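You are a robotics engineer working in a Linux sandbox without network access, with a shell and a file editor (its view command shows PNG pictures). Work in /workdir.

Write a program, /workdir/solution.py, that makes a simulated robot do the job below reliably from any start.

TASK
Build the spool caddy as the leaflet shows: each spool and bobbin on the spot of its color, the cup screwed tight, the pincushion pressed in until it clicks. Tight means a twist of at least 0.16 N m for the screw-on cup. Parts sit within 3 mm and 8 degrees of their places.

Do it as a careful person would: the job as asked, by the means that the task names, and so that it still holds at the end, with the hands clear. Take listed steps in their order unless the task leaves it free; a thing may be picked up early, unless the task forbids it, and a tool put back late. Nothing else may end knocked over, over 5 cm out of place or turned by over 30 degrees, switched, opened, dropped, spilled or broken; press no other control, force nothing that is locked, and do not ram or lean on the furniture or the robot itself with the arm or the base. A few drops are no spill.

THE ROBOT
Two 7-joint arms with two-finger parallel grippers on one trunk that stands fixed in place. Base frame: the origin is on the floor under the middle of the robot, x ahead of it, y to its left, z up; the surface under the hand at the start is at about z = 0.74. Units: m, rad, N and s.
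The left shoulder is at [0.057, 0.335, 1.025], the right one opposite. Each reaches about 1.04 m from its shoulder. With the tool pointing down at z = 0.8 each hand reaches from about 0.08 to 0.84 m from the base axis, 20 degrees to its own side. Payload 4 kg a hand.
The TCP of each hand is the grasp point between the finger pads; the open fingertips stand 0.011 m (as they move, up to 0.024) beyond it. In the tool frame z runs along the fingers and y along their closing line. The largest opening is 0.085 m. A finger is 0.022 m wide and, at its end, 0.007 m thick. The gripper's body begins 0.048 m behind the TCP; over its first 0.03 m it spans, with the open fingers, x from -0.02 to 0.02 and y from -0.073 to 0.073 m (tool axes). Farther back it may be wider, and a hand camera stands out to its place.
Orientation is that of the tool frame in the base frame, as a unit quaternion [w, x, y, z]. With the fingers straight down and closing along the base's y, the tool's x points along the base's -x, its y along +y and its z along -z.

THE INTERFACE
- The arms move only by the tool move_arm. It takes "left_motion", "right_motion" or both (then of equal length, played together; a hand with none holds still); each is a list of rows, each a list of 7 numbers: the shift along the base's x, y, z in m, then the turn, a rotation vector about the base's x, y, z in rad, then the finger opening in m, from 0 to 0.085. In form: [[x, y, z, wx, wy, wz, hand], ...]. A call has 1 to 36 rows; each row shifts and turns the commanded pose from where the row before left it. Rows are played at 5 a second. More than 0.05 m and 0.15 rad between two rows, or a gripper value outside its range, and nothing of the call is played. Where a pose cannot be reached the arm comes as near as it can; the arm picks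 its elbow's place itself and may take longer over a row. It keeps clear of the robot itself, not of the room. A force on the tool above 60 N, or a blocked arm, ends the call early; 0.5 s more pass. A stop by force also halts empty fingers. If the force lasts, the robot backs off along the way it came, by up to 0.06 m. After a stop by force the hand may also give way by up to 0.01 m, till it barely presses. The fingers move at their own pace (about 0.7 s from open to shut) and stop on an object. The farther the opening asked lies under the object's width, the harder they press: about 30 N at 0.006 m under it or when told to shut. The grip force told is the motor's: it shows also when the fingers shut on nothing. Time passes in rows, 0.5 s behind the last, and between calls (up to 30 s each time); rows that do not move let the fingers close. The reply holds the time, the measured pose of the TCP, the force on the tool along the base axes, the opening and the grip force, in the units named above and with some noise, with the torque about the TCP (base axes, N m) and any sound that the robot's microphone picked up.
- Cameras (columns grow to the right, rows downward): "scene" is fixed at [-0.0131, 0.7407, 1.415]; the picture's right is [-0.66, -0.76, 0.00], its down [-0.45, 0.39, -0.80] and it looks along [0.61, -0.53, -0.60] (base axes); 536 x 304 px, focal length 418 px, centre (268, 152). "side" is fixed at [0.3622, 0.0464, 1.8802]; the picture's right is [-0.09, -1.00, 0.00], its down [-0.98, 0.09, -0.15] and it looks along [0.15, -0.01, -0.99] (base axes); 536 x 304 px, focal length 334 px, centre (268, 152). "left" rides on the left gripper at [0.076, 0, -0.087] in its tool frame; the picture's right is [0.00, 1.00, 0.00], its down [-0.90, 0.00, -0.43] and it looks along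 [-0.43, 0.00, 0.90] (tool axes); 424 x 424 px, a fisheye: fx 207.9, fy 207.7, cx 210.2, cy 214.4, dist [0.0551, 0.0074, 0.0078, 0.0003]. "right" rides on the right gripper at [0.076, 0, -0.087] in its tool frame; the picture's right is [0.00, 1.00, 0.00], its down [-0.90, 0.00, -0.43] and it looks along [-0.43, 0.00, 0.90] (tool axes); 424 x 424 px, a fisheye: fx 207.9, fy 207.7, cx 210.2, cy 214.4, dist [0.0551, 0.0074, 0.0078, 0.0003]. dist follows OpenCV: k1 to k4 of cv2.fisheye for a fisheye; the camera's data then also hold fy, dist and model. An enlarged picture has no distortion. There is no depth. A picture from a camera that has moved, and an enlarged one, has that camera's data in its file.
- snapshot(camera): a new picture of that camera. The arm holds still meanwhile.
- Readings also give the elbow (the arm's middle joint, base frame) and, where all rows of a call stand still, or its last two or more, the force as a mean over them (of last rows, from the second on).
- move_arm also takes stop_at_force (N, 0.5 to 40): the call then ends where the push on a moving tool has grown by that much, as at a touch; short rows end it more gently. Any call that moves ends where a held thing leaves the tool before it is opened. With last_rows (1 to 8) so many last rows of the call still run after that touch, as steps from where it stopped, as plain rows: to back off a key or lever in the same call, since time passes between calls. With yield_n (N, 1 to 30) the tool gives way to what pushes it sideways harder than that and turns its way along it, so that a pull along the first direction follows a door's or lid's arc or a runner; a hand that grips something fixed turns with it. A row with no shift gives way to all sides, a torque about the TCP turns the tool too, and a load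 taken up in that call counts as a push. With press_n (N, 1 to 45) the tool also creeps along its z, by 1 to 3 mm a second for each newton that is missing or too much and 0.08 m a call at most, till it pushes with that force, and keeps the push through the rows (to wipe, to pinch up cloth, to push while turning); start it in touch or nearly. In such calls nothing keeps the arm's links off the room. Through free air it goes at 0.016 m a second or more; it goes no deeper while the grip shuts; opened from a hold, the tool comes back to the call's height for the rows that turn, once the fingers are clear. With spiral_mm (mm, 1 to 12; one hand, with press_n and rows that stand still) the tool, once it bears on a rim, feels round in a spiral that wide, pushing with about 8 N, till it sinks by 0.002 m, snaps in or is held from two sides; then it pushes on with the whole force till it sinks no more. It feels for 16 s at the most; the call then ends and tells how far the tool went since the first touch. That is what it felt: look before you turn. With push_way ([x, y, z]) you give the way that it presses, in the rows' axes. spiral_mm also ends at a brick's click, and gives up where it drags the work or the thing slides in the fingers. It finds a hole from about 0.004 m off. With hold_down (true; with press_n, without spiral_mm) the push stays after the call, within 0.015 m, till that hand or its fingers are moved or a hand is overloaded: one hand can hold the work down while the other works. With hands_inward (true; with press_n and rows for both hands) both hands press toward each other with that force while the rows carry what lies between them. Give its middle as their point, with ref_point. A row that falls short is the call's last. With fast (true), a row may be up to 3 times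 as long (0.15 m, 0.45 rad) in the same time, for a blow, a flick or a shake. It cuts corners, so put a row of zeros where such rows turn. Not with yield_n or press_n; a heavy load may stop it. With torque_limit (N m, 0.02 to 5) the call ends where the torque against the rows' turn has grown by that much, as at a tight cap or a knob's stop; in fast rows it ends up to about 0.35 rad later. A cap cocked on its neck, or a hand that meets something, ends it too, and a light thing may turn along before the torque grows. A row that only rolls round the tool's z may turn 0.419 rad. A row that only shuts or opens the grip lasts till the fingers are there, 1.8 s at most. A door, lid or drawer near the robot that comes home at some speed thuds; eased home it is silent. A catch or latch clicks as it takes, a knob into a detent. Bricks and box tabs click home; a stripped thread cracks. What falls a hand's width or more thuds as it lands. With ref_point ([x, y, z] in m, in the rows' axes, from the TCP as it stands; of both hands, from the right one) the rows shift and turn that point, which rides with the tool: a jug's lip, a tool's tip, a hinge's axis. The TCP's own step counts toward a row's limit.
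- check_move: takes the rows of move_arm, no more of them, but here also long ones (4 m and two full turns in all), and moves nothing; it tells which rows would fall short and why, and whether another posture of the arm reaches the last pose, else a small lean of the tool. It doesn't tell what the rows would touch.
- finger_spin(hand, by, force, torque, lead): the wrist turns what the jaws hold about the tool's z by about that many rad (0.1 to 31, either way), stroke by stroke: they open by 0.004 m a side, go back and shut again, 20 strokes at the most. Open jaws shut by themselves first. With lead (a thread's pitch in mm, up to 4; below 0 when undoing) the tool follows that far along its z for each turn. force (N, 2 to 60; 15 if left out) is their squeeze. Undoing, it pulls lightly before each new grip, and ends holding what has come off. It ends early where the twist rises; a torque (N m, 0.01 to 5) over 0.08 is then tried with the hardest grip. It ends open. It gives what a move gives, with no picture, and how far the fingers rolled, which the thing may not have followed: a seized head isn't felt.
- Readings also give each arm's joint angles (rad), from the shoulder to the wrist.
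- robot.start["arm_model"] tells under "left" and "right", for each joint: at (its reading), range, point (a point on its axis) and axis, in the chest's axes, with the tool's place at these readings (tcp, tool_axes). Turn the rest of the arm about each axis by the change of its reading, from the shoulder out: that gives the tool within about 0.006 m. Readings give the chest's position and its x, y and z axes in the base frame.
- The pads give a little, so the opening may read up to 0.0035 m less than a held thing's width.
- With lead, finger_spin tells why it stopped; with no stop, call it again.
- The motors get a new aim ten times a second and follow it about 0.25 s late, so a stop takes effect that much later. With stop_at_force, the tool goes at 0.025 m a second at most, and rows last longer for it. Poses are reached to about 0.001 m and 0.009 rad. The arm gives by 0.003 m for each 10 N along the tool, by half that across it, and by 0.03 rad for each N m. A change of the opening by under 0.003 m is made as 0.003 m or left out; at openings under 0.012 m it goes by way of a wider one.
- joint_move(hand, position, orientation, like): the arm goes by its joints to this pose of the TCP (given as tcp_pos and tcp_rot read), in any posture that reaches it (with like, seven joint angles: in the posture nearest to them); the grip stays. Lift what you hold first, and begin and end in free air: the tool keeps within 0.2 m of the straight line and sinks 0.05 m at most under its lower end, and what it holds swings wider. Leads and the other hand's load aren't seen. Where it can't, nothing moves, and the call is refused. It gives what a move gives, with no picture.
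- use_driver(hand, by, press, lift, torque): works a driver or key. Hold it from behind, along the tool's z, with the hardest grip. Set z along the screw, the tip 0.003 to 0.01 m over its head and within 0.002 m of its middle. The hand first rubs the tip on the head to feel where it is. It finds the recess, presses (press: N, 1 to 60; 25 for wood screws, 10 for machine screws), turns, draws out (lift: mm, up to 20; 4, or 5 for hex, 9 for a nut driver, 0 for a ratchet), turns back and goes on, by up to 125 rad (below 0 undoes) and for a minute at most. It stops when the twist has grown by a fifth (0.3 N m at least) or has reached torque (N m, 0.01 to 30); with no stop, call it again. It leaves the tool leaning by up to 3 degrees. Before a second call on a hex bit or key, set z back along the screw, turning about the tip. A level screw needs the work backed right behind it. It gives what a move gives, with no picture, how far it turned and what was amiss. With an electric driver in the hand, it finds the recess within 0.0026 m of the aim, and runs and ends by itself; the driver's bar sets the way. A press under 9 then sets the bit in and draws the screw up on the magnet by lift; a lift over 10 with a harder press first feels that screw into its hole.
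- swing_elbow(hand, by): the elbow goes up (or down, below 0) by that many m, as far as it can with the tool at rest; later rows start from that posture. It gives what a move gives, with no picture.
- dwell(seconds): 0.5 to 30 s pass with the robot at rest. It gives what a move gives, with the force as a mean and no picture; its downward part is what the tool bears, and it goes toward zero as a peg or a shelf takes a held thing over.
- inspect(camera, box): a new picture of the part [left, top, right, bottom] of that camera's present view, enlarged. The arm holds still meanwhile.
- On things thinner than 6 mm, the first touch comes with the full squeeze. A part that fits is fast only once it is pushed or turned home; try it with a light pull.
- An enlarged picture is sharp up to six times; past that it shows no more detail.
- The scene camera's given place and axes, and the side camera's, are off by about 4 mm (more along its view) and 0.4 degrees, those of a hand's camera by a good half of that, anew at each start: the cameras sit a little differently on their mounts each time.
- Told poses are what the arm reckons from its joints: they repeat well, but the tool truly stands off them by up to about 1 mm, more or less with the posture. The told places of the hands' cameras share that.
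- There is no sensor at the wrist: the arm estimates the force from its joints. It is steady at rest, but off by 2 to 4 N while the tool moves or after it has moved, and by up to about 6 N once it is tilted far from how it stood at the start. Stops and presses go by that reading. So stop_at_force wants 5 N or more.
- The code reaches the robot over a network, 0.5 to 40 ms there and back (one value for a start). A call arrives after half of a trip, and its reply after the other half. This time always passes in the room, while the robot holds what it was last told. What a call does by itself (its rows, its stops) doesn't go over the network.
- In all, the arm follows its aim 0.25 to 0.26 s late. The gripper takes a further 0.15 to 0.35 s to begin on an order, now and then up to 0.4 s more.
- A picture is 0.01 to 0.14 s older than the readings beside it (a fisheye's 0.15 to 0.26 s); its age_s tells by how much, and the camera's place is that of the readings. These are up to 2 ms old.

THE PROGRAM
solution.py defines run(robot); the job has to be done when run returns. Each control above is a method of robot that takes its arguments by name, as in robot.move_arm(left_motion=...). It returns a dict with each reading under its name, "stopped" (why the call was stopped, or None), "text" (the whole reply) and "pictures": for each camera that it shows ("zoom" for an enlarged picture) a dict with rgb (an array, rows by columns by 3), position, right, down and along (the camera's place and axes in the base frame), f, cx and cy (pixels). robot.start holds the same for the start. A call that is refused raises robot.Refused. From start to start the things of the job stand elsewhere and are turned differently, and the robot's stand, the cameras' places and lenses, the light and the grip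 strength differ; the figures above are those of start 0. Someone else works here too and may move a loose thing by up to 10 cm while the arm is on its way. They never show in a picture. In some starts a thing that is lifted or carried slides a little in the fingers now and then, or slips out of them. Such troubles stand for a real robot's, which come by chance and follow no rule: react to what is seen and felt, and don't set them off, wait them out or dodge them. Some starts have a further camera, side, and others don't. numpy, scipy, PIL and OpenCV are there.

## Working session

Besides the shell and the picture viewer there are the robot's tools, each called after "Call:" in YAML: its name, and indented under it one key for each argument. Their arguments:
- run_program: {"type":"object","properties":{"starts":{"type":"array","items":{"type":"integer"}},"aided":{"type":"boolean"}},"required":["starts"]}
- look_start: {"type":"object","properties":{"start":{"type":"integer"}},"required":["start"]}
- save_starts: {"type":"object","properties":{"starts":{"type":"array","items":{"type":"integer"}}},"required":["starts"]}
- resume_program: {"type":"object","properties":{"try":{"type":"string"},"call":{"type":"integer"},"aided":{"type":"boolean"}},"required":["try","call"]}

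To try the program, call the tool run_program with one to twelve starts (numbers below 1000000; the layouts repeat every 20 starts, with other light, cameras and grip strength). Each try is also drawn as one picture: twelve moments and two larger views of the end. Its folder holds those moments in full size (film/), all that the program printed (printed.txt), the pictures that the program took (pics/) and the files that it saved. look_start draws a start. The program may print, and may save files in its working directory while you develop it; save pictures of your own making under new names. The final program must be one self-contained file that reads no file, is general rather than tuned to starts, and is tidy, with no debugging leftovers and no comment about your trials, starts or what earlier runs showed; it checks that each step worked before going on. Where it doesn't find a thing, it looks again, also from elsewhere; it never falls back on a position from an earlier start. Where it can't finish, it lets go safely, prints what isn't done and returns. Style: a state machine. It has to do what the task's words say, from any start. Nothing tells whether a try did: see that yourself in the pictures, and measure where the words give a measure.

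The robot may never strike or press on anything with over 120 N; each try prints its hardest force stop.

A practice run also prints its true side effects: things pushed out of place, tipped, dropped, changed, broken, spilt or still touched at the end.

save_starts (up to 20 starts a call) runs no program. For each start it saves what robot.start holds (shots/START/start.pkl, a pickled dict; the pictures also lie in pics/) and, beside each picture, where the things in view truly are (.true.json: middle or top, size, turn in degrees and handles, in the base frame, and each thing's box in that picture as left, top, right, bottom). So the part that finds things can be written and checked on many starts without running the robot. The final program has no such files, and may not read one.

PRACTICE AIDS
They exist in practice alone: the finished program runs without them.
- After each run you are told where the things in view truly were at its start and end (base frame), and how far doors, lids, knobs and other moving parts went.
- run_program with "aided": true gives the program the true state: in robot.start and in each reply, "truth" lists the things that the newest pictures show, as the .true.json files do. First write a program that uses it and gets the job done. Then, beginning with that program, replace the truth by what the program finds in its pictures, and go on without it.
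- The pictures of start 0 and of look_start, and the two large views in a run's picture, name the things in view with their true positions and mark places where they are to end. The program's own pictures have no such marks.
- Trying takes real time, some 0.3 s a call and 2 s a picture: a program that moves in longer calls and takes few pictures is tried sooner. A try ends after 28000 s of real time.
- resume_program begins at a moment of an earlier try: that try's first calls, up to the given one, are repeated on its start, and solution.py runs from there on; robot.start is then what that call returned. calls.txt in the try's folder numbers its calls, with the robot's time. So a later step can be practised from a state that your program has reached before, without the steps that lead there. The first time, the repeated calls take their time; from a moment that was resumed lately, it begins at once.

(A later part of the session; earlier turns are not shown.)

View /workdir/tmp/a.png

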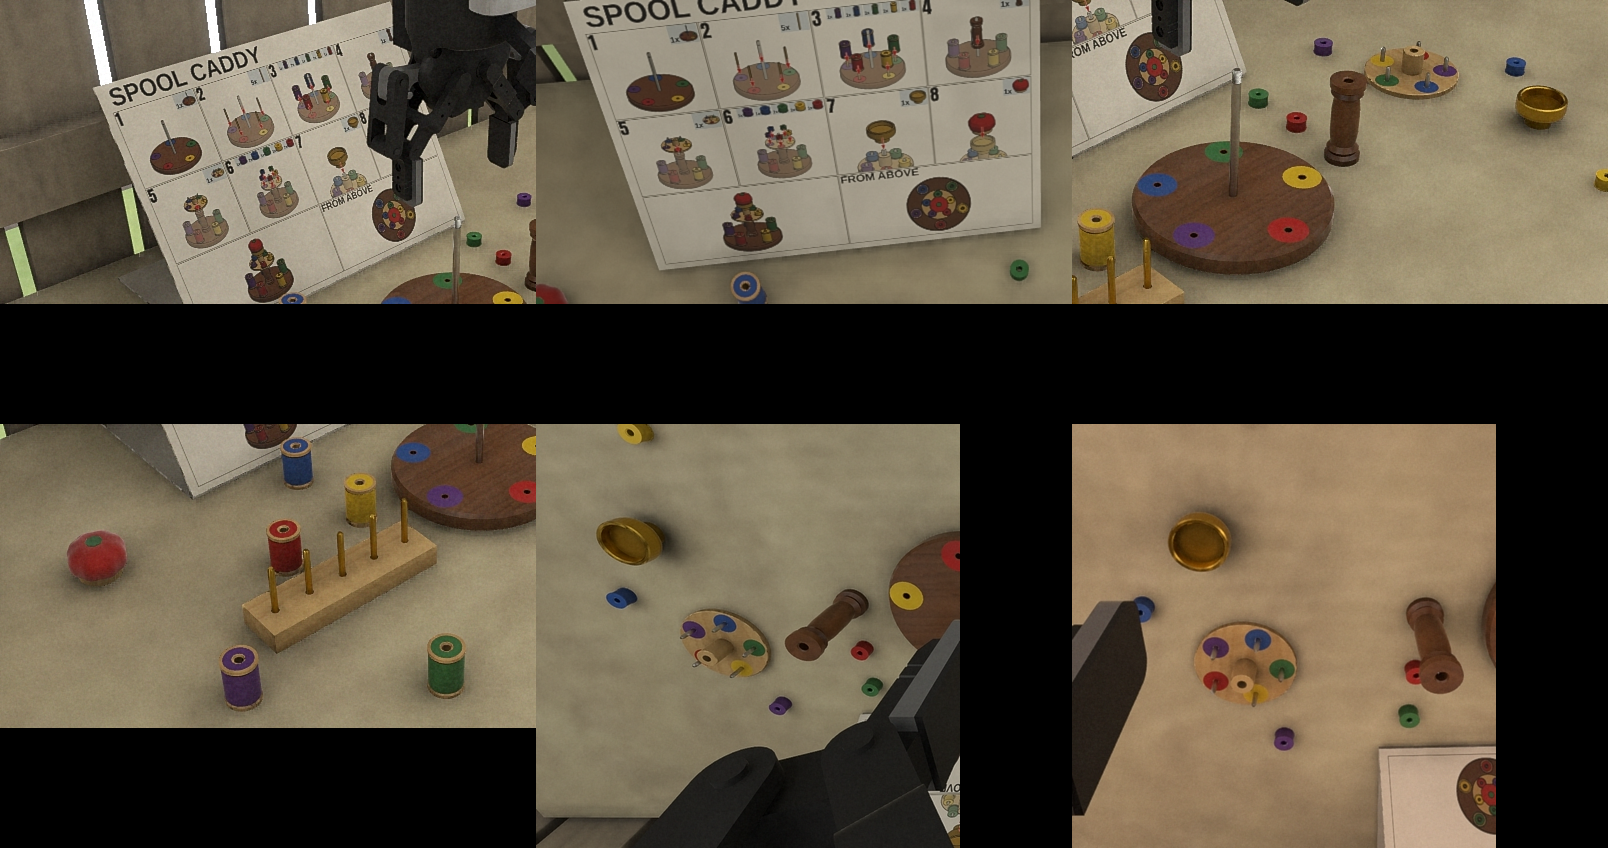

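View /workdir/runs/002_start0/film.png

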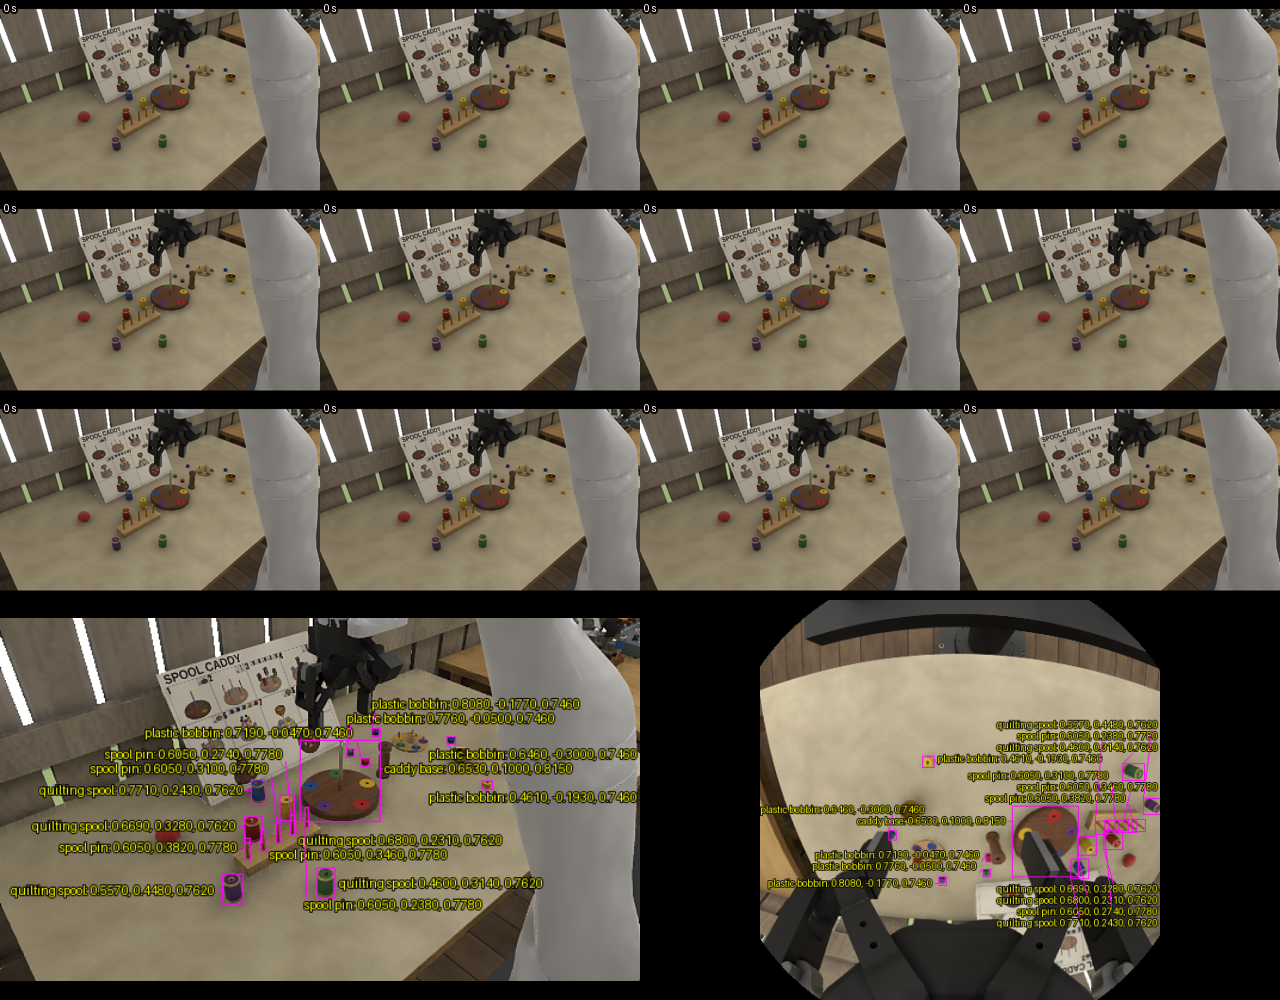

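```bash
cd /workdir; cat > solution.py <<'EOF'
import numpy as np
def run(robot):
    print(robot.start.get("truth"))
    for b in ([150,0,215,36],[190,0,255,36],[230,0,295,36],[155,25,220,61],[195,22,260,58],[230,18,295,54],[170,48,235,84],[225,42,290,78]):
        r = robot.inspect(camera="side", box=b)
        print(r["text"])
EOF
cat > tmp/stats.py <<'EOF'
import json,glob,pickle,numpy as np
for i in range(20):
    s=pickle.load(open(f'shots/{i}/start.pkl','rb'))
    th={}
    for f in glob.glob(f'shots/{i}/pics/*.true.json'):
        for t in json.load(open(f))['things']:
            th[(t['name'],tuple(t['centre']))]=t
    names=set(k[0] for k in th)
    print(i, list(s['pictures']), 'L',s['left_tcp_pos'],'R',s['right_tcp_pos'], s['chest position'])
    for n in sorted(names):
        print('    ',n,[(k[1][0],k[1][1],) for k in th if k[0]==n], [ (t['size'],t['foot_top_z'],t['yaw']) for k,t in th.items() if k[0]==n][0])
EOF
python3 tmp/stats.py
```

```text
0 ['scene', 'right', 'left', 'side'] L [0.4629, 0.2847, 1.0822] R [0.4407, -0.1311, 1.0546] [0.0001, 0.0, 1.0246]
     caddy base [(0.653, 0.1)] ([0.18, 0.18, 0.149], [0.74, 0.889], -90.0)
     plastic bobbin [(0.719, -0.047), (0.461, -0.193), (0.776, -0.05), (0.646, -0.3), (0.808, -0.177)] ([0.021, 0.021, 0.012], [0.74, 0.752], 178.0)
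     quilting spool [(0.669, 0.328), (0.68, 0.231), (0.46, 0.314), (0.771, 0.243), (0.557, 0.448)] ([0.031, 0.031, 0.044], [0.74, 0.784], 28.0)
     spool pin [(0.605, 0.382), (0.605, 0.346), (0.605, 0.31), (0.605, 0.274), (0.605, 0.238)] ([0.006, 0.006, 0.064], [0.746, 0.81], -90.0)
1 ['scene', 'right', 'left', 'side'] L [0.5341, 0.4217, 1.0106] R [0.4432, -0.1214, 1.0386] [0.0, 0.0, 1.0249]
     caddy base [(0.671, 0.14)] ([0.18, 0.18, 0.149], [0.74, 0.889], -91.0)
     plastic bobbin [(0.624, -0.229), (0.517, 0.041), (0.528, -0.255), (0.678, -0.17), (0.486, -0.105)] ([0.021, 0.021, 0.012], [0.74, 0.752], 157.0)
     quilting spool [(0.823, 0.476), (0.542, 0.534), (0.892, 0.433), (0.544, 0.418), (0.6, 0.268)] ([0.031, 0.031, 0.044], [0.74, 0.784], 156.0)
     spool pin [(0.683, 0.44), (0.695, 0.406), (0.708, 0.372), (0.72, 0.339), (0.733, 0.305)] ([0.006, 0.006, 0.064], [0.746, 0.81], -70.0)
2 ['scene', 'right', 'left', 'side'] L [0.5041, 0.2032, 1.0167] R [0.4953, -0.2227, 1.0474] [-0.0001, -0.0001, 1.0246]
     caddy base [(0.625, -0.043)] ([0.18, 0.18, 0.149], [0.74, 0.889], -94.0)
     plastic bobbin [(0.688, -0.427), (0.469, 0.061), (0.721, -0.375), (0.459, -0.058), (0.442, -0.151)] ([0.021, 0.021, 0.012], [0.74, 0.752], 38.0)
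     quilting spool [(0.485, 0.311), (0.676, 0.343), (0.531, 0.467), (0.672, 0.209), (0.404, 0.112)] ([0.031, 0.031, 0.044], [0.74, 0.784], 129.0)
     spool pin [(0.559, 0.307), (0.559, 0.271), (0.559, 0.235), (0.56, 0.199), (0.56, 0.163)] ([0.006, 0.006, 0.064], [0.746, 0.81], -90.0)
3 ['scene', 'right', 'left', 'side'] L [0.5157, 0.1711, 1.043] R [0.5158, -0.1712, 0.9945] [0.0002, 0.0, 1.0247]
     caddy base [(0.619, 0.026)] ([0.18, 0.18, 0.149], [0.74, 0.889], -100.0)
     plastic bobbin [(0.36, -0.036), (0.586, -0.108), (0.668, -0.397), (0.737, -0.327), (0.474, -0.216)] ([0.021, 0.021, 0.012], [0.74, 0.752], 89.0)
     quilting spool [(0.556, 0.417), (0.676, 0.358), (0.393, 0.061), (0.741, 0.349), (0.389, 0.303)] ([0.031, 0.031, 0.044], [0.74, 0.784], -41.0)
     spool pin [(0.562, 0.36), (0.566, 0.324), (0.57, 0.288), (0.574, 0.253), (0.578, 0.217)] ([0.006, 0.006, 0.064], [0.746, 0.81], -83.0)
4 ['scene', 'right', 'left', 'side'] L [0.4674, 0.2774, 1.0235] R [0.5169, -0.1662, 1.0082] [-0.0, -0.0002, 1.0246]
     caddy base [(0.683, 0.141)] ([0.18, 0.18, 0.149], [0.74, 0.889], 92.0)
     plastic bobbin [(0.662, -0.231), (0.757, -0.056), (0.5, 0.104), (0.581, -0.227), (0.438, 0.064)] ([0.021, 0.021, 0.012], [0.74, 0.752], 175.0)
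     quilting spool [(0.639, 0.353), (0.696, 0.456), (0.51, 0.522), (0.724, 0.523), (0.734, 0.32)] ([0.031, 0.031, 0.044], [0.74, 0.784], 41.0)
     spool pin [(0.54, 0.362), (0.527, 0.328), (0.513, 0.295), (0.499, 0.262), (0.485, 0.229)] ([0.006, 0.006, 0.064], [0.746, 0.81], -112.0)
5 ['scene', 'right', 'left', 'side'] L [0.4923, 0.2994, 1.0528] R [0.5296, -0.1228, 0.9886] [0.0, 0.0003, 1.0248]
     caddy base [(0.627, -0.02)] ([0.18, 0.18, 0.149], [0.74, 0.889], -92.0)
     plastic bobbin [(0.739, -0.252), (0.556, 0.123), (0.655, -0.326), (0.451, -0.174), (0.587, -0.46)] ([0.021, 0.021, 0.012], [0.74, 0.752], 27.0)
     quilting spool [(0.65, 0.199), (0.635, 0.365), (0.494, 0.218), (0.725, 0.276), (0.416, 0.035)] ([0.031, 0.031, 0.044], [0.74, 0.784], 114.0)
     spool pin [(0.555, 0.332), (0.555, 0.296), (0.555, 0.26), (0.555, 0.224), (0.555, 0.188)] ([0.006, 0.006, 0.064], [0.746, 0.81], -90.0)
6 ['scene', 'right', 'left', 'side'] L [0.5225, 0.1498, 1.023] R [0.412, -0.2036, 1.0805] [0.0, 0.0002, 1.0246]
     caddy base [(0.609, -0.098)] ([0.18, 0.18, 0.149], [0.74, 0.889], -91.0)
     plastic bobbin [(0.494, -0.325), (0.426, -0.061), (0.774, -0.513), (0.502, -0.226), (0.592, -0.52)] ([0.021, 0.021, 0.012], [0.74, 0.752], 76.0)
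     quilting spool [(0.702, 0.345), (0.708, 0.15), (0.777, 0.182), (0.526, 0.056), (0.662, 0.071)] ([0.031, 0.031, 0.044], [0.74, 0.784], 46.0)
     spool pin [(0.571, 0.269), (0.558, 0.236), (0.545, 0.202), (0.531, 0.169), (0.518, 0.135)] ([0.006, 0.006, 0.064], [0.746, 0.81], -112.0)
7 ['scene', 'right', 'left', 'side'] L [0.4956, 0.2235, 1.0252] R [0.4367, -0.1434, 1.0722] [0.0001, -0.0001, 1.0247]
     bobbin deck [(0.752, -0.109)] ([0.098, 0.098, 0.03], [0.74, 0.77], 11.0)
     caddy base [(0.713, 0.08)] ([0.18, 0.18, 0.149], [0.74, 0.889], -95.0)
     plastic bobbin [(0.596, -0.381), (0.909, -0.284), (0.598, -0.249), (0.473, -0.028), (0.54, -0.299)] ([0.021, 0.021, 0.012], [0.74, 0.752], 141.0)
     quilting spool [(0.73, 0.493), (0.665, 0.498), (0.577, 0.0), (0.869, 0.437), (0.513, 0.459)] ([0.031, 0.031, 0.044], [0.74, 0.784], -33.0)
     spool pin [(0.71, 0.362), (0.689, 0.333), (0.668, 0.304)] ([0.006, 0.006, 0.064], [0.746, 0.81], -126.0)
     turned column [(0.509, -0.185)] ([0.034, 0.034, 0.085], [0.74, 0.825], 9.0)
8 ['scene', 'right', 'left', 'side'] L [0.4695, 0.2738, 1.067] R [0.5273, -0.2371, 1.0001] [0.0001, -0.0002, 1.0249]
     caddy base [(0.597, 0.005)] ([0.18, 0.18, 0.149], [0.74, 0.889], -80.0)
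     plastic bobbin [(0.646, -0.235), (0.536, -0.25), (0.769, -0.419), (0.62, -0.135), (0.604, -0.322)] ([0.021, 0.021, 0.012], [0.74, 0.752], 44.0)
     quilting spool [(0.956, 0.377), (0.82, 0.32), (0.756, 0.101), (0.654, 0.177), (0.724, 0.364)] ([0.031, 0.031, 0.044], [0.74, 0.784], 128.0)
     spool pin [(0.665, 0.378), (0.662, 0.342), (0.659, 0.306), (0.656, 0.27), (0.653, 0.235)] ([0.006, 0.006, 0.064], [0.746, 0.81], -95.0)
9 ['scene', 'right', 'left', 'side'] L [0.4975, 0.2192, 0.9917] R [0.439, -0.1366, 1.0634] [0.0002, 0.0001, 1.0247]
     caddy base [(0.644, -0.014)] ([0.18, 0.18, 0.149], [0.74, 0.889], -93.0)
     plastic bobbin [(0.629, -0.173), (0.77, -0.157), (0.737, -0.428), (0.688, -0.219), (0.509, 0.069)] ([0.021, 0.021, 0.012], [0.74, 0.752], -144.0)
     quilting spool [(0.772, 0.223), (0.492, 0.164), (0.739, 0.462), (0.745, 0.306), (0.656, 0.43)] ([0.031, 0.031, 0.044], [0.74, 0.784], 50.0)
     spool pin [(0.635, 0.282), (0.642, 0.247), (0.65, 0.212), (0.657, 0.176), (0.665, 0.141)] ([0.006, 0.006, 0.064], [0.746, 0.81], -78.0)
10 ['scene', 'right', 'left', 'side'] L [0.4868, 0.2416, 1.0259] R [0.4847, -0.2474, 1.0663] [0.0001, 0.0002, 1.0248]
     caddy base [(0.725, 0.009)] ([0.18, 0.18, 0.149], [0.74, 0.889], -175.0)
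     plastic bobbin [(0.479, -0.153), (0.678, -0.375), (0.921, -0.328), (0.507, -0.333), (0.777, -0.376)] ([0.021, 0.021, 0.012], [0.74, 0.752], -84.0)
     quilting spool [(0.589, 0.364), (0.687, 0.369), (0.67, 0.297), (0.727, 0.203), (0.552, 0.047)] ([0.031, 0.031, 0.044], [0.74, 0.784], 152.0)
     spool pin [(0.584, 0.263), (0.574, 0.229), (0.563, 0.194), (0.553, 0.16), (0.543, 0.125)] ([0.006, 0.006, 0.064], [0.746, 0.81], -107.0)
11 ['scene', 'right', 'left', 'side'] L [0.4269, 0.3372, 1.0868] R [0.3742, -0.0422, 1.0681] [0.0001, 0.0, 1.0248]
     caddy base [(0.642, 0.104)] ([0.18, 0.18, 0.149], [0.74, 0.889], -176.0)
     plastic bobbin [(0.774, -0.185), (0.466, -0.043), (0.527, -0.072), (0.472, -0.135), (0.568, -0.208)] ([0.021, 0.021, 0.012], [0.74, 0.752], 154.0)
     quilting spool [(0.5, 0.011), (0.48, 0.133), (0.579, 0.492), (0.738, 0.379), (0.455, 0.469)] ([0.031, 0.031, 0.044], [0.74, 0.784], 2.0)
     spool pin [(0.66, 0.386), (0.657, 0.35), (0.654, 0.314), (0.651, 0.278)] ([0.006, 0.006, 0.064], [0.746, 0.81], -95.0)
     turned column [(0.434, 0.061)] ([0.034, 0.034, 0.085], [0.74, 0.825], -45.0)
12 ['scene', 'right', 'left', 'side'] L [0.4401, 0.1335, 1.0888] R [0.4524, -0.3005, 1.084] [-0.0002, -0.0001, 1.0247]
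     caddy base [(0.684, -0.046)] ([0.18, 0.18, 0.149], [0.74, 0.889], 86.0)
     plastic bobbin [(0.529, 0.024), (0.803, -0.42), (0.55, -0.172), (0.395, -0.294), (0.653, -0.349)] ([0.021, 0.021, 0.012], [0.74, 0.752], 91.0)
     quilting spool [(0.672, 0.25), (0.709, 0.34), (0.483, 0.074), (0.463, 0.152), (0.676, 0.162)] ([0.031, 0.031, 0.044], [0.74, 0.784], 97.0)
     spool pin [(0.602, 0.275), (0.6, 0.239), (0.598, 0.203), (0.596, 0.167), (0.593, 0.131)] ([0.006, 0.006, 0.064], [0.746, 0.81], -93.0)
13 ['scene', 'right', 'left', 'side'] L [0.4365, 0.1474, 1.09] R [0.5255, -0.2596, 1.0165] [-0.0001, -0.0, 1.0248]
     caddy base [(0.475, -0.041)] ([0.18, 0.18, 0.149], [0.74, 0.889], -71.0)
     plastic bobbin [(0.557, -0.251), (0.637, -0.012), (0.855, -0.347), (0.401, -0.282), (0.611, -0.298)] ([0.021, 0.021, 0.012], [0.74, 0.752], 119.0)
     quilting spool [(0.615, 0.291), (0.797, 0.399), (0.692, -0.017), (0.721, 0.249), (0.658, 0.222)] ([0.031, 0.031, 0.044], [0.74, 0.784], 133.0)
     spool pin [(0.528, 0.275), (0.53, 0.239), (0.533, 0.203), (0.535, 0.167), (0.537, 0.131)] ([0.006, 0.006, 0.064], [0.746, 0.81], -86.0)
14 ['scene', 'right', 'left', 'side'] L [0.4872, 0.2405, 0.9945] R [0.4883, -0.2384, 1.0161] [0.0001, 0.0001, 1.0248]
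     caddy base [(0.655, -0.03)] ([0.18, 0.18, 0.149], [0.74, 0.889], -90.0)
     plastic bobbin [(0.511, -0.027), (0.711, 0.091), (0.637, -0.446), (0.817, -0.257), (0.721, -0.343)] ([0.021, 0.021, 0.012], [0.74, 0.752], -111.0)
     quilting spool [(0.741, 0.346), (0.635, 0.512), (0.725, 0.229), (0.734, 0.139), (0.482, 0.143)] ([0.031, 0.031, 0.044], [0.74, 0.784], -83.0)
     spool pin [(0.605, 0.282), (0.605, 0.246), (0.605, 0.21), (0.605, 0.174), (0.605, 0.138)] ([0.006, 0.006, 0.064], [0.746, 0.81], -90.0)
15 ['scene', 'right', 'left', 'side'] L [0.5197, 0.1582, 0.9886] R [0.4965, -0.2218, 1.0327] [-0.0, -0.0, 1.0248]
     caddy base [(0.663, -0.121)] ([0.18, 0.18, 0.149], [0.74, 0.889], -90.0)
     plastic bobbin [(0.434, -0.403), (0.693, 0.05), (0.58, -0.278), (0.527, -0.099), (0.664, -0.512)] ([0.021, 0.021, 0.012], [0.74, 0.752], -136.0)
     quilting spool [(0.477, -0.029), (0.894, 0.191), (0.467, 0.264), (0.732, 0.29), (0.639, 0.292)] ([0.031, 0.031, 0.044], [0.74, 0.784], 10.0)
     spool pin [(0.538, 0.154), (0.56, 0.126), (0.582, 0.097), (0.604, 0.069), (0.626, 0.04)] ([0.006, 0.006, 0.064], [0.746, 0.81], -52.0)
16 ['scene', 'right', 'left', 'side'] L [0.5107, 0.1852, 0.9861] R [0.5008, -0.2119, 1.0374] [-0.0, 0.0, 1.0247]
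     caddy base [(0.544, -0.007)] ([0.18, 0.18, 0.149], [0.74, 0.889], 86.0)
     plastic bobbin [(0.718, -0.387), (0.486, -0.146), (0.884, -0.458), (0.554, -0.317), (0.684, -0.066)] ([0.021, 0.021, 0.012], [0.74, 0.752], 109.0)
     quilting spool [(0.917, 0.333), (0.587, 0.157), (0.574, 0.33), (0.792, 0.374), (0.787, -0.02)] ([0.031, 0.031, 0.044], [0.74, 0.784], -146.0)
     spool pin [(0.659, 0.31), (0.662, 0.274), (0.665, 0.238), (0.667, 0.202), (0.67, 0.166)] ([0.006, 0.006, 0.064], [0.746, 0.81], -86.0)
17 ['scene', 'right', 'left', 'side'] L [0.5348, 0.096, 0.9951] R [0.4694, -0.2743, 1.0252] [0.0001, -0.0003, 1.0249]
     caddy base [(0.441, -0.019)] ([0.18, 0.18, 0.149], [0.74, 0.889], 30.0)
     plastic bobbin [(0.511, -0.241), (0.485, -0.296), (0.538, -0.281), (0.49, -0.501), (0.683, -0.289)] ([0.021, 0.021, 0.012], [0.74, 0.752], 80.0)
     quilting spool [(0.855, 0.319), (0.723, 0.203), (0.629, 0.175), (0.462, 0.164), (0.41, 0.296)] ([0.031, 0.031, 0.044], [0.74, 0.784], 36.0)
     spool pin [(0.555, 0.309), (0.554, 0.273), (0.553, 0.237), (0.552, 0.201), (0.551, 0.165)] ([0.006, 0.006, 0.064], [0.746, 0.81], -91.0)
18 ['scene', 'right', 'left', 'side'] L [0.5296, 0.1209, 0.9912] R [0.4683, -0.2762, 1.0162] [-0.0, 0.0002, 1.0247]
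     caddy base [(0.467, -0.232)] ([0.18, 0.18, 0.149], [0.74, 0.889], -178.0)
     plastic bobbin [(0.777, -0.523), (0.564, -0.566), (0.565, -0.402), (0.445, -0.388), (0.67, -0.674)] ([0.021, 0.021, 0.012], [0.74, 0.752], -50.0)
     quilting spool [(0.711, -0.011), (0.422, 0.076), (0.773, 0.26), (0.702, -0.14), (0.487, -0.018)] ([0.031, 0.031, 0.044], [0.74, 0.784], -97.0)
     spool pin [(0.57, 0.079), (0.575, 0.043), (0.579, 0.008), (0.583, -0.028), (0.587, -0.064)] ([0.006, 0.006, 0.064], [0.746, 0.81], -83.0)
19 ['scene', 'right', 'left', 'side'] L [0.5153, 0.172, 1.0007] R [0.4658, -0.2801, 1.0396] [0.0002, 0.0003, 1.0248]
     caddy base [(0.604, -0.014)] ([0.18, 0.18, 0.149], [0.74, 0.889], -70.0)
     plastic bobbin [(0.608, -0.498), (0.533, -0.217), (0.509, -0.431), (0.617, -0.361), (0.529, -0.286)] ([0.021, 0.021, 0.012], [0.74, 0.752], -28.0)
     quilting spool [(0.766, 0.418), (0.708, 0.344), (0.676, 0.252), (0.757, 0.278), (0.493, 0.17)] ([0.031, 0.031, 0.044], [0.74, 0.784], -116.0)
     spool pin [(0.609, 0.283), (0.606, 0.247), (0.604, 0.211), (0.601, 0.175), (0.599, 0.139)] ([0.006, 0.006, 0.064], [0.746, 0.81], -94.0)
```

Call:
run_program:
  starts: [0]
  aided: true

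```text
start 0: the program ran to its end; ended at 0 s after 8 calls; force stops 0; side effects: none; picture: runs/003_start0/film.png
truly, at the start (base frame, m): caddy base middle [0.653, 0.1, 0.815], turned -90.0 degrees; spool pin middle [0.605, 0.382, 0.778], turned -90.0 degrees; quilting spool middle [0.669, 0.328, 0.762], turned 28.0 degrees; plastic bobbin middle [0.719, -0.047, 0.746], turned 178.0 degrees; spool pin middle [0.605, 0.346, 0.778], turned -90.0 degrees; quilting spool middle [0.68, 0.231, 0.762], turned 114.0 degrees; plastic bobbin middle [0.461, -0.193, 0.746], turned -154.0 degrees; spool pin middle [0.605, 0.31, 0.778], turned -90.0 degrees; quilting spool middle [0.46, 0.314, 0.762], turned -101.0 degrees; plastic bobbin middle [0.776, -0.05, 0.746], turned -43.0 degrees; spool pin middle [0.605, 0.274, 0.778], turned -90.0 degrees; quilting spool middle [0.771, 0.243, 0.762], turned -37.0 degrees; plastic bobbin middle [0.646, -0.3, 0.746], turned 106.0 degrees; spool pin middle [0.605, 0.238, 0.778], turned -90.0 degrees; quilting spool middle [0.557, 0.448, 0.762], turned -149.0 degrees; plastic bobbin middle [0.808, -0.177, 0.746], turned 178.0 degrees
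truly, at the end (base frame, m): caddy base middle [0.653, 0.1, 0.815], turned -90.0 degrees; spool pin middle [0.605, 0.382, 0.778], turned -90.0 degrees; quilting spool middle [0.669, 0.328, 0.762], turned 28.0 degrees; plastic bobbin middle [0.719, -0.047, 0.746], turned 178.0 degrees; spool pin middle [0.605, 0.346, 0.778], turned -90.0 degrees; quilting spool middle [0.68, 0.231, 0.762], turned 114.0 degrees; plastic bobbin middle [0.461, -0.193, 0.746], turned -154.0 degrees; spool pin middle [0.605, 0.31, 0.778], turned -90.0 degrees; quilting spool middle [0.46, 0.314, 0.762], turned -101.0 degrees; plastic bobbin middle [0.776, -0.05, 0.746], turned -43.0 degrees; spool pin middle [0.605, 0.274, 0.778], turned -90.0 degrees; quilting spool middle [0.771, 0.243, 0.762], turned -37.0 degrees; plastic bobbin middle [0.646, -0.3, 0.746], turned 106.0 degrees; spool pin middle [0.605, 0.238, 0.778], turned -90.0 degrees; quilting spool middle [0.557, 0.448, 0.762], turned -149.0 degrees; plastic bobbin middle [0.808, -0.177, 0.746], turned 178.0 degrees
.605, 0.382, 0.778], 'size': [0.006, 0.006, 0.064], 'yaw': -90.0, 'tilt': 0, 'foot_top_z': [0.746, 0.81]}, {'name': 'quilting spool', 'centre': [0.669, 0.328, 0.762], 'size': [0.031, 0.031, 0.044], 'yaw': 28.0, 'tilt': 0, 'foot_top_z': [0.74, 0.784]}, {'name': 'plastic bobbin', 'centre': [0.719, -0.047, 0.746], 'size': [0.021, 0.021, 0.012], 'yaw': 178.0, 'tilt': 0, 'foot_top_z': [0.74, 0.752]}, {'name': 'spool pin', 'centre': [0.605, 0.346, 0.778], 'size': [0.006, 0.006, 0.064], 'yaw': -90.0, 'tilt': 0, 'foot_top_z': [0.746, 0.81]}, {'name': 'quilting spool', 'centre': [0.68, 0.231, 0.762], 'size': [0.031, 0.031, 0.044], 'yaw': 114.0, 'tilt': 0, 'foot_top_z': [0.74, 0.784]}, {'name': 'plastic bobbin', 'centre': [0.461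, -0.193, 0.746], 'size': [0.021, 0.021, 0.012], 'yaw': -154.0, 'tilt': 0, 'foot_top_z': [0.74, 0.752]}, {'name': 'spool pin', 'centre': [0.605, 0.31, 0.778], 'size': [0.006, 0.006, 0.064], 'yaw': -90.0, 'tilt': 0, 'foot_top_z': [0.746, 0.81]}, {'name': 'quilting spool', 'centre': [0.46, 0.314, 0.762], 'size': [0.031, 0.031, 0.044], 'yaw': -101.0, 'tilt': 0, 'foot_top_z': [0.74, 0.784]}, {'name': 'plastic bobbin', 'centre': [0.776, -0.05, 0.746], 'size': [0.021, 0.021, 0.012], 'yaw': -43.0, 'tilt': 0, 'foot_top_z': [0.74, 0.752]}, {'name': 'spool pin', 'centre': [0.605, 0.274, 0.778], 'size': [0.006, 0.006, 0.064], 'yaw': -90.0, 'tilt': 0, 'foot_top_z': [0.746, 0.81]}, {'name': 'quilting spool', 'centre': [0.771, 0.243, 0.762], 'size': [0.031, 0.031, 0.044], 'yaw': -37.0, 'tilt': 0, 'foot_top_z': [0.74, 0.784]}, {'name': 'plastic bobbin', 'centre': [0.646, -0.3, 0.746], 'size': [0.021, 0.021, 0.012], 'yaw': 106.0, 'tilt': 0, 'foot_top_z': [0.74, 0.752]}, {'name': 'spool pin', 'centre': [0.605, 0.238, 0.778], 'size': [0.006, 0.006, 0.064], 'yaw': -90.0, 'tilt': 0, 'foot_top_z': [0.746, 0.81]}, {'name': 'quilting spool', 'centre': [0.557, 0.448, 0.762], 'size': [0.031, 0.031, 0.044], 'yaw': -149.0, 'tilt': 0, 'foot_top_z': [0.74, 0.784]}, {'name': 'plastic bobbin', 'centre': [0.808, -0.177, 0.746], 'size': [0.021, 0.021, 0.012], 'yaw': 178.0, 'tilt': 0, 'foot_top_z': [0.74, 0.752]}]
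8.25 times; it has an f, cx and cy of its own
8.25 times; it has an f, cx and cy of its own
8.25 times; it has an f, cx and cy of its own
8.25 times; it has an f, cx and cy of its own
8.25 times; it has an f, cx and cy of its own
8.25 times; it has an f, cx and cy of its own
8.25 times; it has an f, cx and cy of its own
8.25 times; it has an f, cx and cy of its own
```

```bash
cd /workdir; cat > tmp/mont.py <<'EOF'
import sys,glob
from PIL import Image, ImageDraw
def mont(fs,out,cols=3,scale=1.0):
    ims=[Image.open(f).convert('RGB') for f in fs]
    if scale!=1: ims=[im.resize((int(im.width*scale),int(im.height*scale)),Image.LANCZOS) for im in ims]
    w=max(i.width for i in ims);h=max(i.height for i in ims)
    rows=(len(ims)+cols-1)//cols
    W=Image.new('RGB',(w*cols,h*rows))
    d=ImageDraw.Draw(W)
    for i,im in enumerate(ims):
        W.paste(im,((i%cols)*w,(i//cols)*h)); d.text(((i%cols)*w+2,(i//cols)*h+2),fs[i].split('/')[-1],fill=(255,255,0))
    W.save(out)
if __name__=='__main__':
    mont(sys.argv[4:],sys.argv[1],int(sys.argv[2]),float(sys.argv[3]))
EOF
python3 tmp/mont.py tmp/a.png 3 1 runs/003_start0/pics/*zoom.png
```

```text
(no output)
```

View /workdir/tmp/a.png

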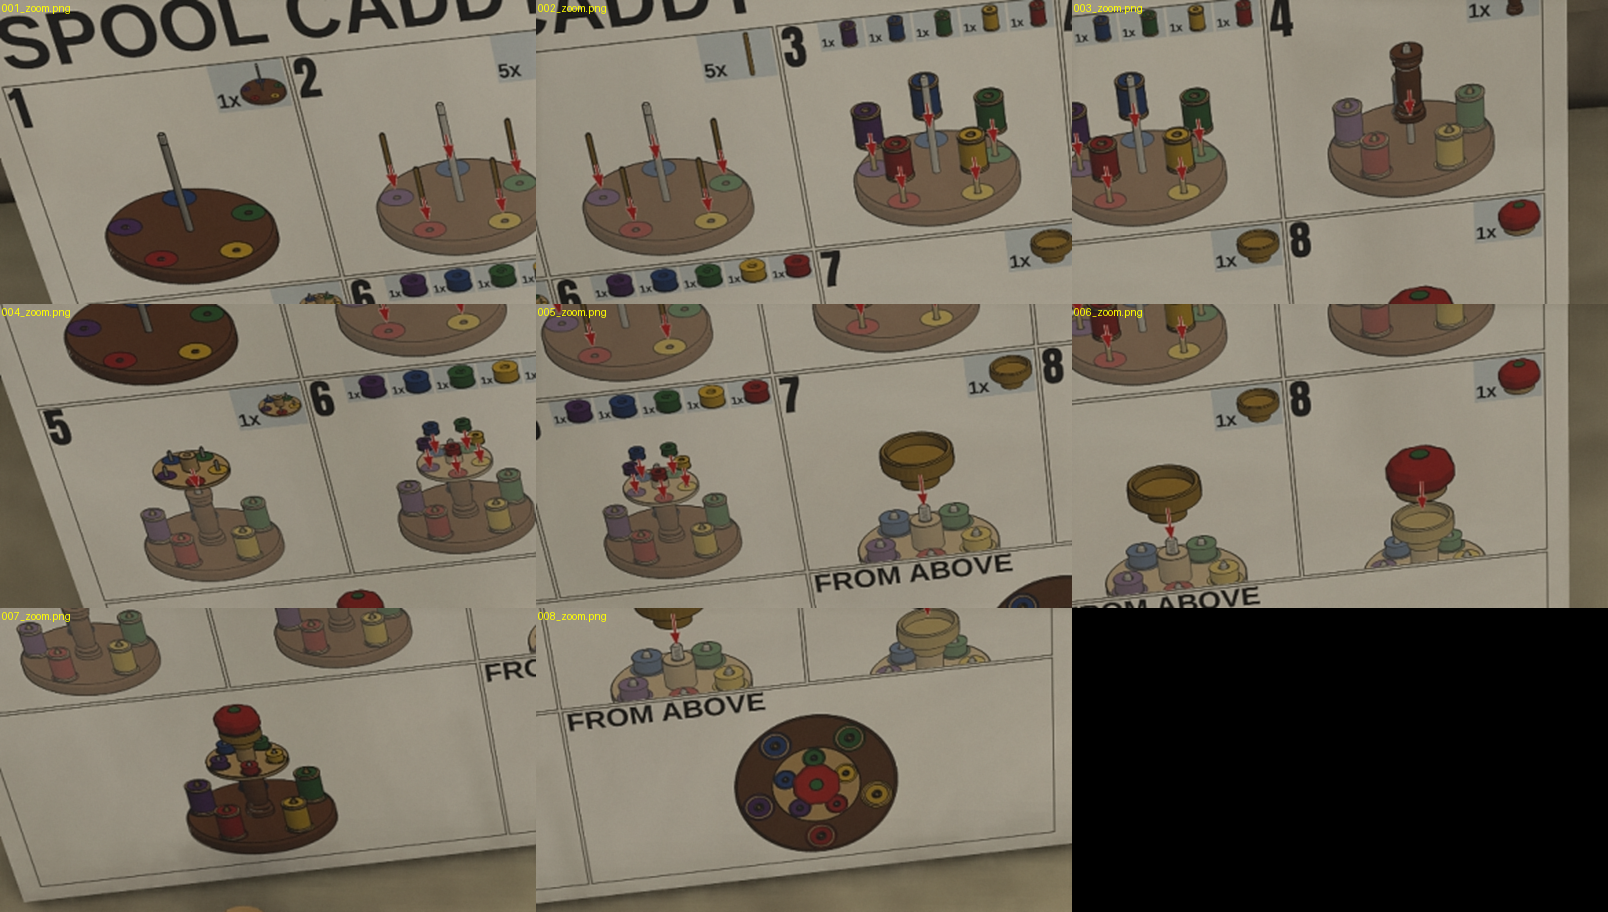

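```bash
cd /workdir; python3 - <<'EOF'
from PIL import Image, ImageDraw
for p in range(2):
    W=Image.new('RGB',(400*4,int(200*1.0)*5)) 
W=Image.new('RGB',(400*4,200*5))
d=ImageDraw.Draw(W)
for i in range(20):
    im=Image.open(f'shots/{i}/pics/000_side.png').crop((68,0,468,200))
    W.paste(im,((i%4)*400,(i//4)*200)); d.text(((i%4)*400+2,(i//4)*200+2),str(i),fill=(255,255,0))
W.save('tmp/a.png')
EOF
```

```text
(no output)
```

View /workdir/tmp/a.png

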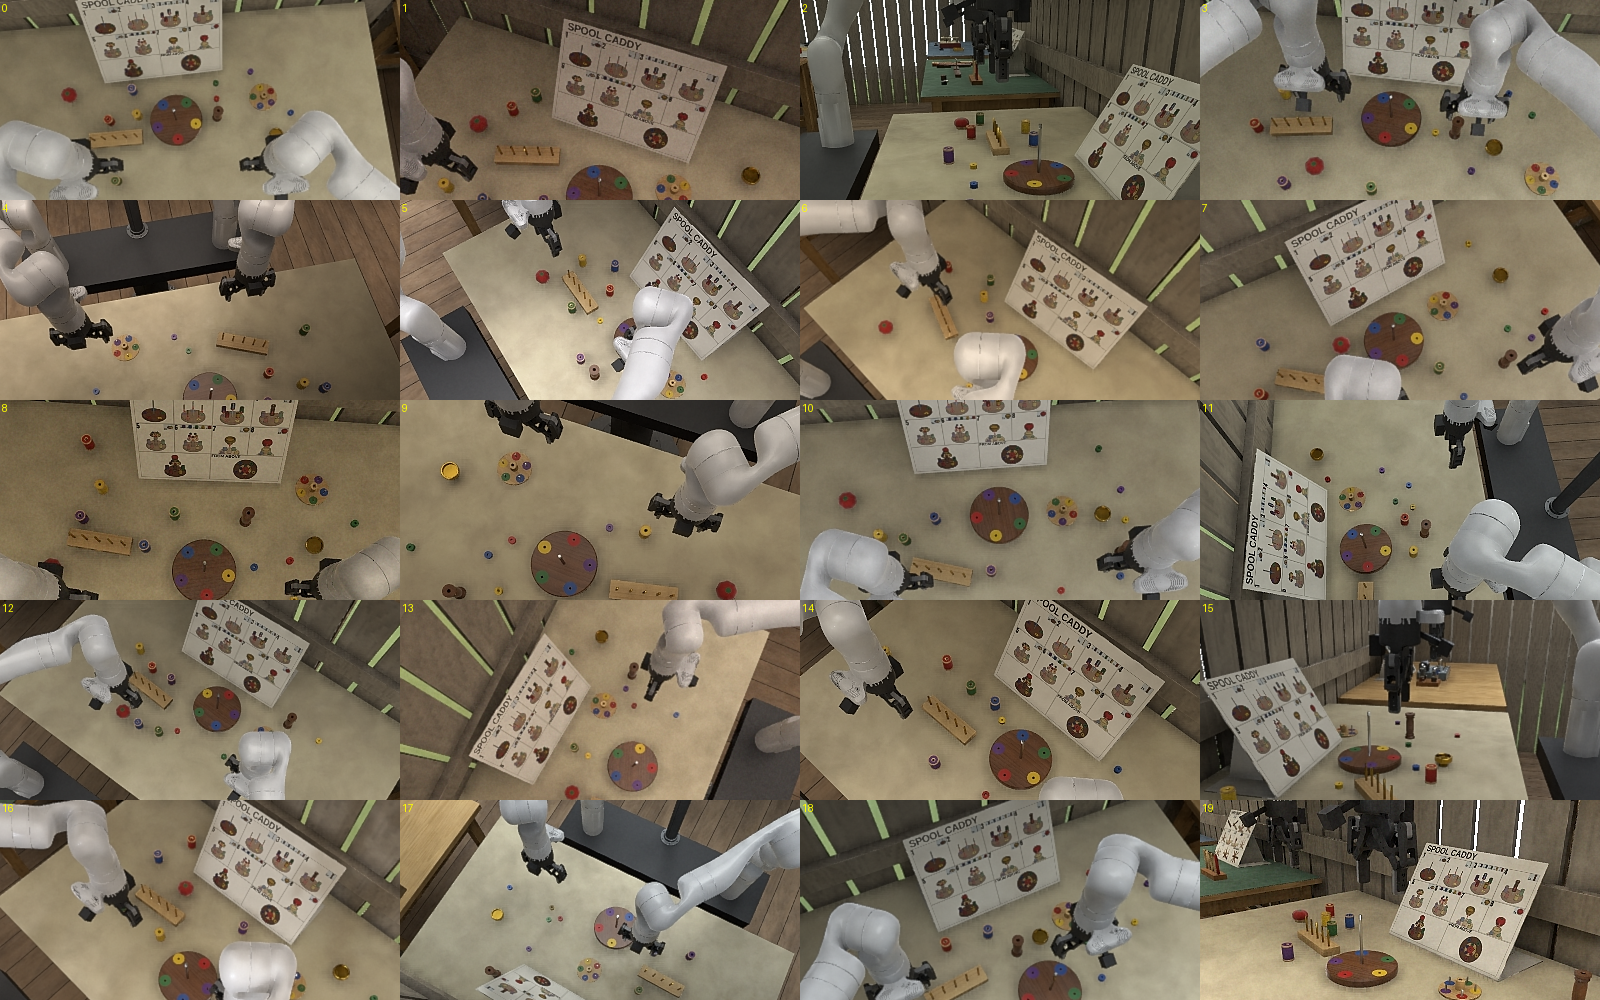

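```bash
mkdir -p /workdir/dev; cd /workdir; cat > dev/x0.py <<'EOF'
import math, pickle, time
import numpy as np, cv2
from scipy.spatial.transform import Rotation as Rot

def quat_mat(q): return Rot.from_quat([q[1],q[2],q[3],q[0]]).as_matrix()
def rv(v): return Rot.from_rotvec(v).as_matrix()
DOWN=np.diag([-1.,1,-1])
def tool(yaw=0,tilt=0):
    # yaw: heading the camera looks along; tilt>0: fingers lean along heading
    return rv([0,0,yaw])@rv([0,-tilt,0])@DOWN
class X:
    def __init__(s,robot):
        s.r=robot; s.last=robot.start; s.log=[('start',{},robot.start)]
        s.open={h:0.085 for h in ('left','right')}
    def call(s,name,**k):
        t=time.time()
        r=getattr(s.r,name)(**k)
        s.log.append((name,k,r))
        if 'left_tcp_pos' in r: s.last=r
        return r
    def pose(s,h): return np.array(s.last[h+'_tcp_pos']),quat_mat(s.last[h+'_tcp_rot'])
    def go(s,h,p=None,R=None,op=None,step=0.04,hold=1,quiet=False,**k):
        p0,R0=s.pose(h)
        p=p0 if p is None else np.array(p,float); R=R0 if R is None else R
        if op is not None: s.open[h]=op
        w=Rot.from_matrix(R@R0.T).as_rotvec(); d=p-p0
        n=max(1,int(np.ceil(max(np.linalg.norm(d)/step,np.linalg.norm(w)/0.14))))
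        rows=[[*(d/n),*(w/n),s.open[h]]]*n+[[0,0,0,0,0,0,s.open[h]]]*hold
        rows=[[float(v) for v in r] for r in rows]
        while rows:
            r=s.call('move_arm',**{h+'_motion':rows[:36]},**k); rows=rows[36:]
            if r['stopped']: break
        p1,R1=s.pose(h)
        if not quiet: print(f"go {h} t={r['time']} err {np.round((p1-p)*1e3,1)} rot {np.round(Rot.from_matrix(R1@R.T).as_rotvec(),4)} F {r[h+'_contact_force']} T {r[h+'_wrist_torque']} op {r[h+'_opening']} g {r[h+'_grip_force']} q {r[h+'_joint angles']} stopped {r['stopped']} pics {list(r['pictures'])}")
        return r
    def snap(s,c): return s.call('snapshot',camera=c)['pictures'][c]
    def zoom(s,c,box): return s.call('inspect',camera=c,box=[int(round(b)) for b in box])['pictures']['zoom']
    def cam(s,h):
        p,R=s.pose(h); c=dict(s.r.start['pictures'][h])
        c['position']=p+R@[0.076,0,-0.087]; c['right']=R@[0,1,0]; c['down']=R@[-0.9031,0,-0.4295]; c['along']=R@[-0.4295,0,0.9031]
        return c
    def zoom_at(s,c,P,half):
        cam=s.cam(c) if c in('left','right') else s.r.start['pictures'][c]
        u,v=project(cam,P); H,W=cam['rgb'].shape[:2]; hv=half*H/W
        u=min(max(u,half),W-half); v=min(max(v,hv),H-hv)
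        return s.zoom(c,[u-half,v-hv,u+half,v+hv])
    def save(s): pickle.dump(s.log,open('log.pkl','wb'))
def project(c,P):
    d=np.array(P)-c['position']; x,y,z=d@c['right'],d@c['down'],d@c['along']
    if c.get('model')=='fisheye':
        r=math.hypot(x,y); th=math.atan2(r,z); k=c['dist']; td=th*(1+k[0]*th**2+k[1]*th**4+k[2]*th**6+k[3]*th**8)
        return c['cx']+c['f']*td*x/max(r,1e-9), c['cy']+c['fy']*td*y/max(r,1e-9)
    return c['cx']+c['f']*x/z, c['cy']+c['f']*y/z
EOF
cat > dev/e1.py <<'EOF'
def run(robot):
    x=X(robot)
    r=x.go('left',[0.60,0.10,0.95],tool(0))
    print(r['text'])
    x.snap('left'); r=x.call('snapshot',camera='left'); print(r['text'], r.keys()); print(r.get('truth'))
    x.zoom_at('left',[0.653,0.1,0.77],85)
    x.zoom_at('left',[0.653,0.1,0.88],35)
    x.zoom_at('scene',[0.58,0.1,1.02],110)
    x.go('left',[0.60,0.30,0.95],tool(0))
    x.go('left',[0.605,0.31,0.84],tool(0))
    x.snap('left')
    x.zoom_at('left',[0.605,0.31,0.79],60)
    x.zoom_at('left',[0.669,0.328,0.77],35)
    x.zoom_at('scene',[0.56,0.31,0.94],110)
    x.go('left',[0.605,0.31,0.86],tool(-math.pi/2))
    x.zoom_at('scene',[0.6,0.35,0.94],110)
    x.zoom_at('side',[0.6,0.35,0.94],80)
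    x.go('right',[0.66,-0.17,0.86],tool(0))
    x.snap('right')
    r=x.call('snapshot',camera='right');print(r.get('truth'))
    x.zoom_at('right',[0.72,-0.22,0.76],50)
    x.zoom_at('right',[0.68,-0.05,0.78],70)
    x.zoom_at('right',[0.57,-0.25,0.76],50)
    x.save()
EOF
cat dev/x0.py dev/e1.py > solution.py
```

```text
(no output)
```

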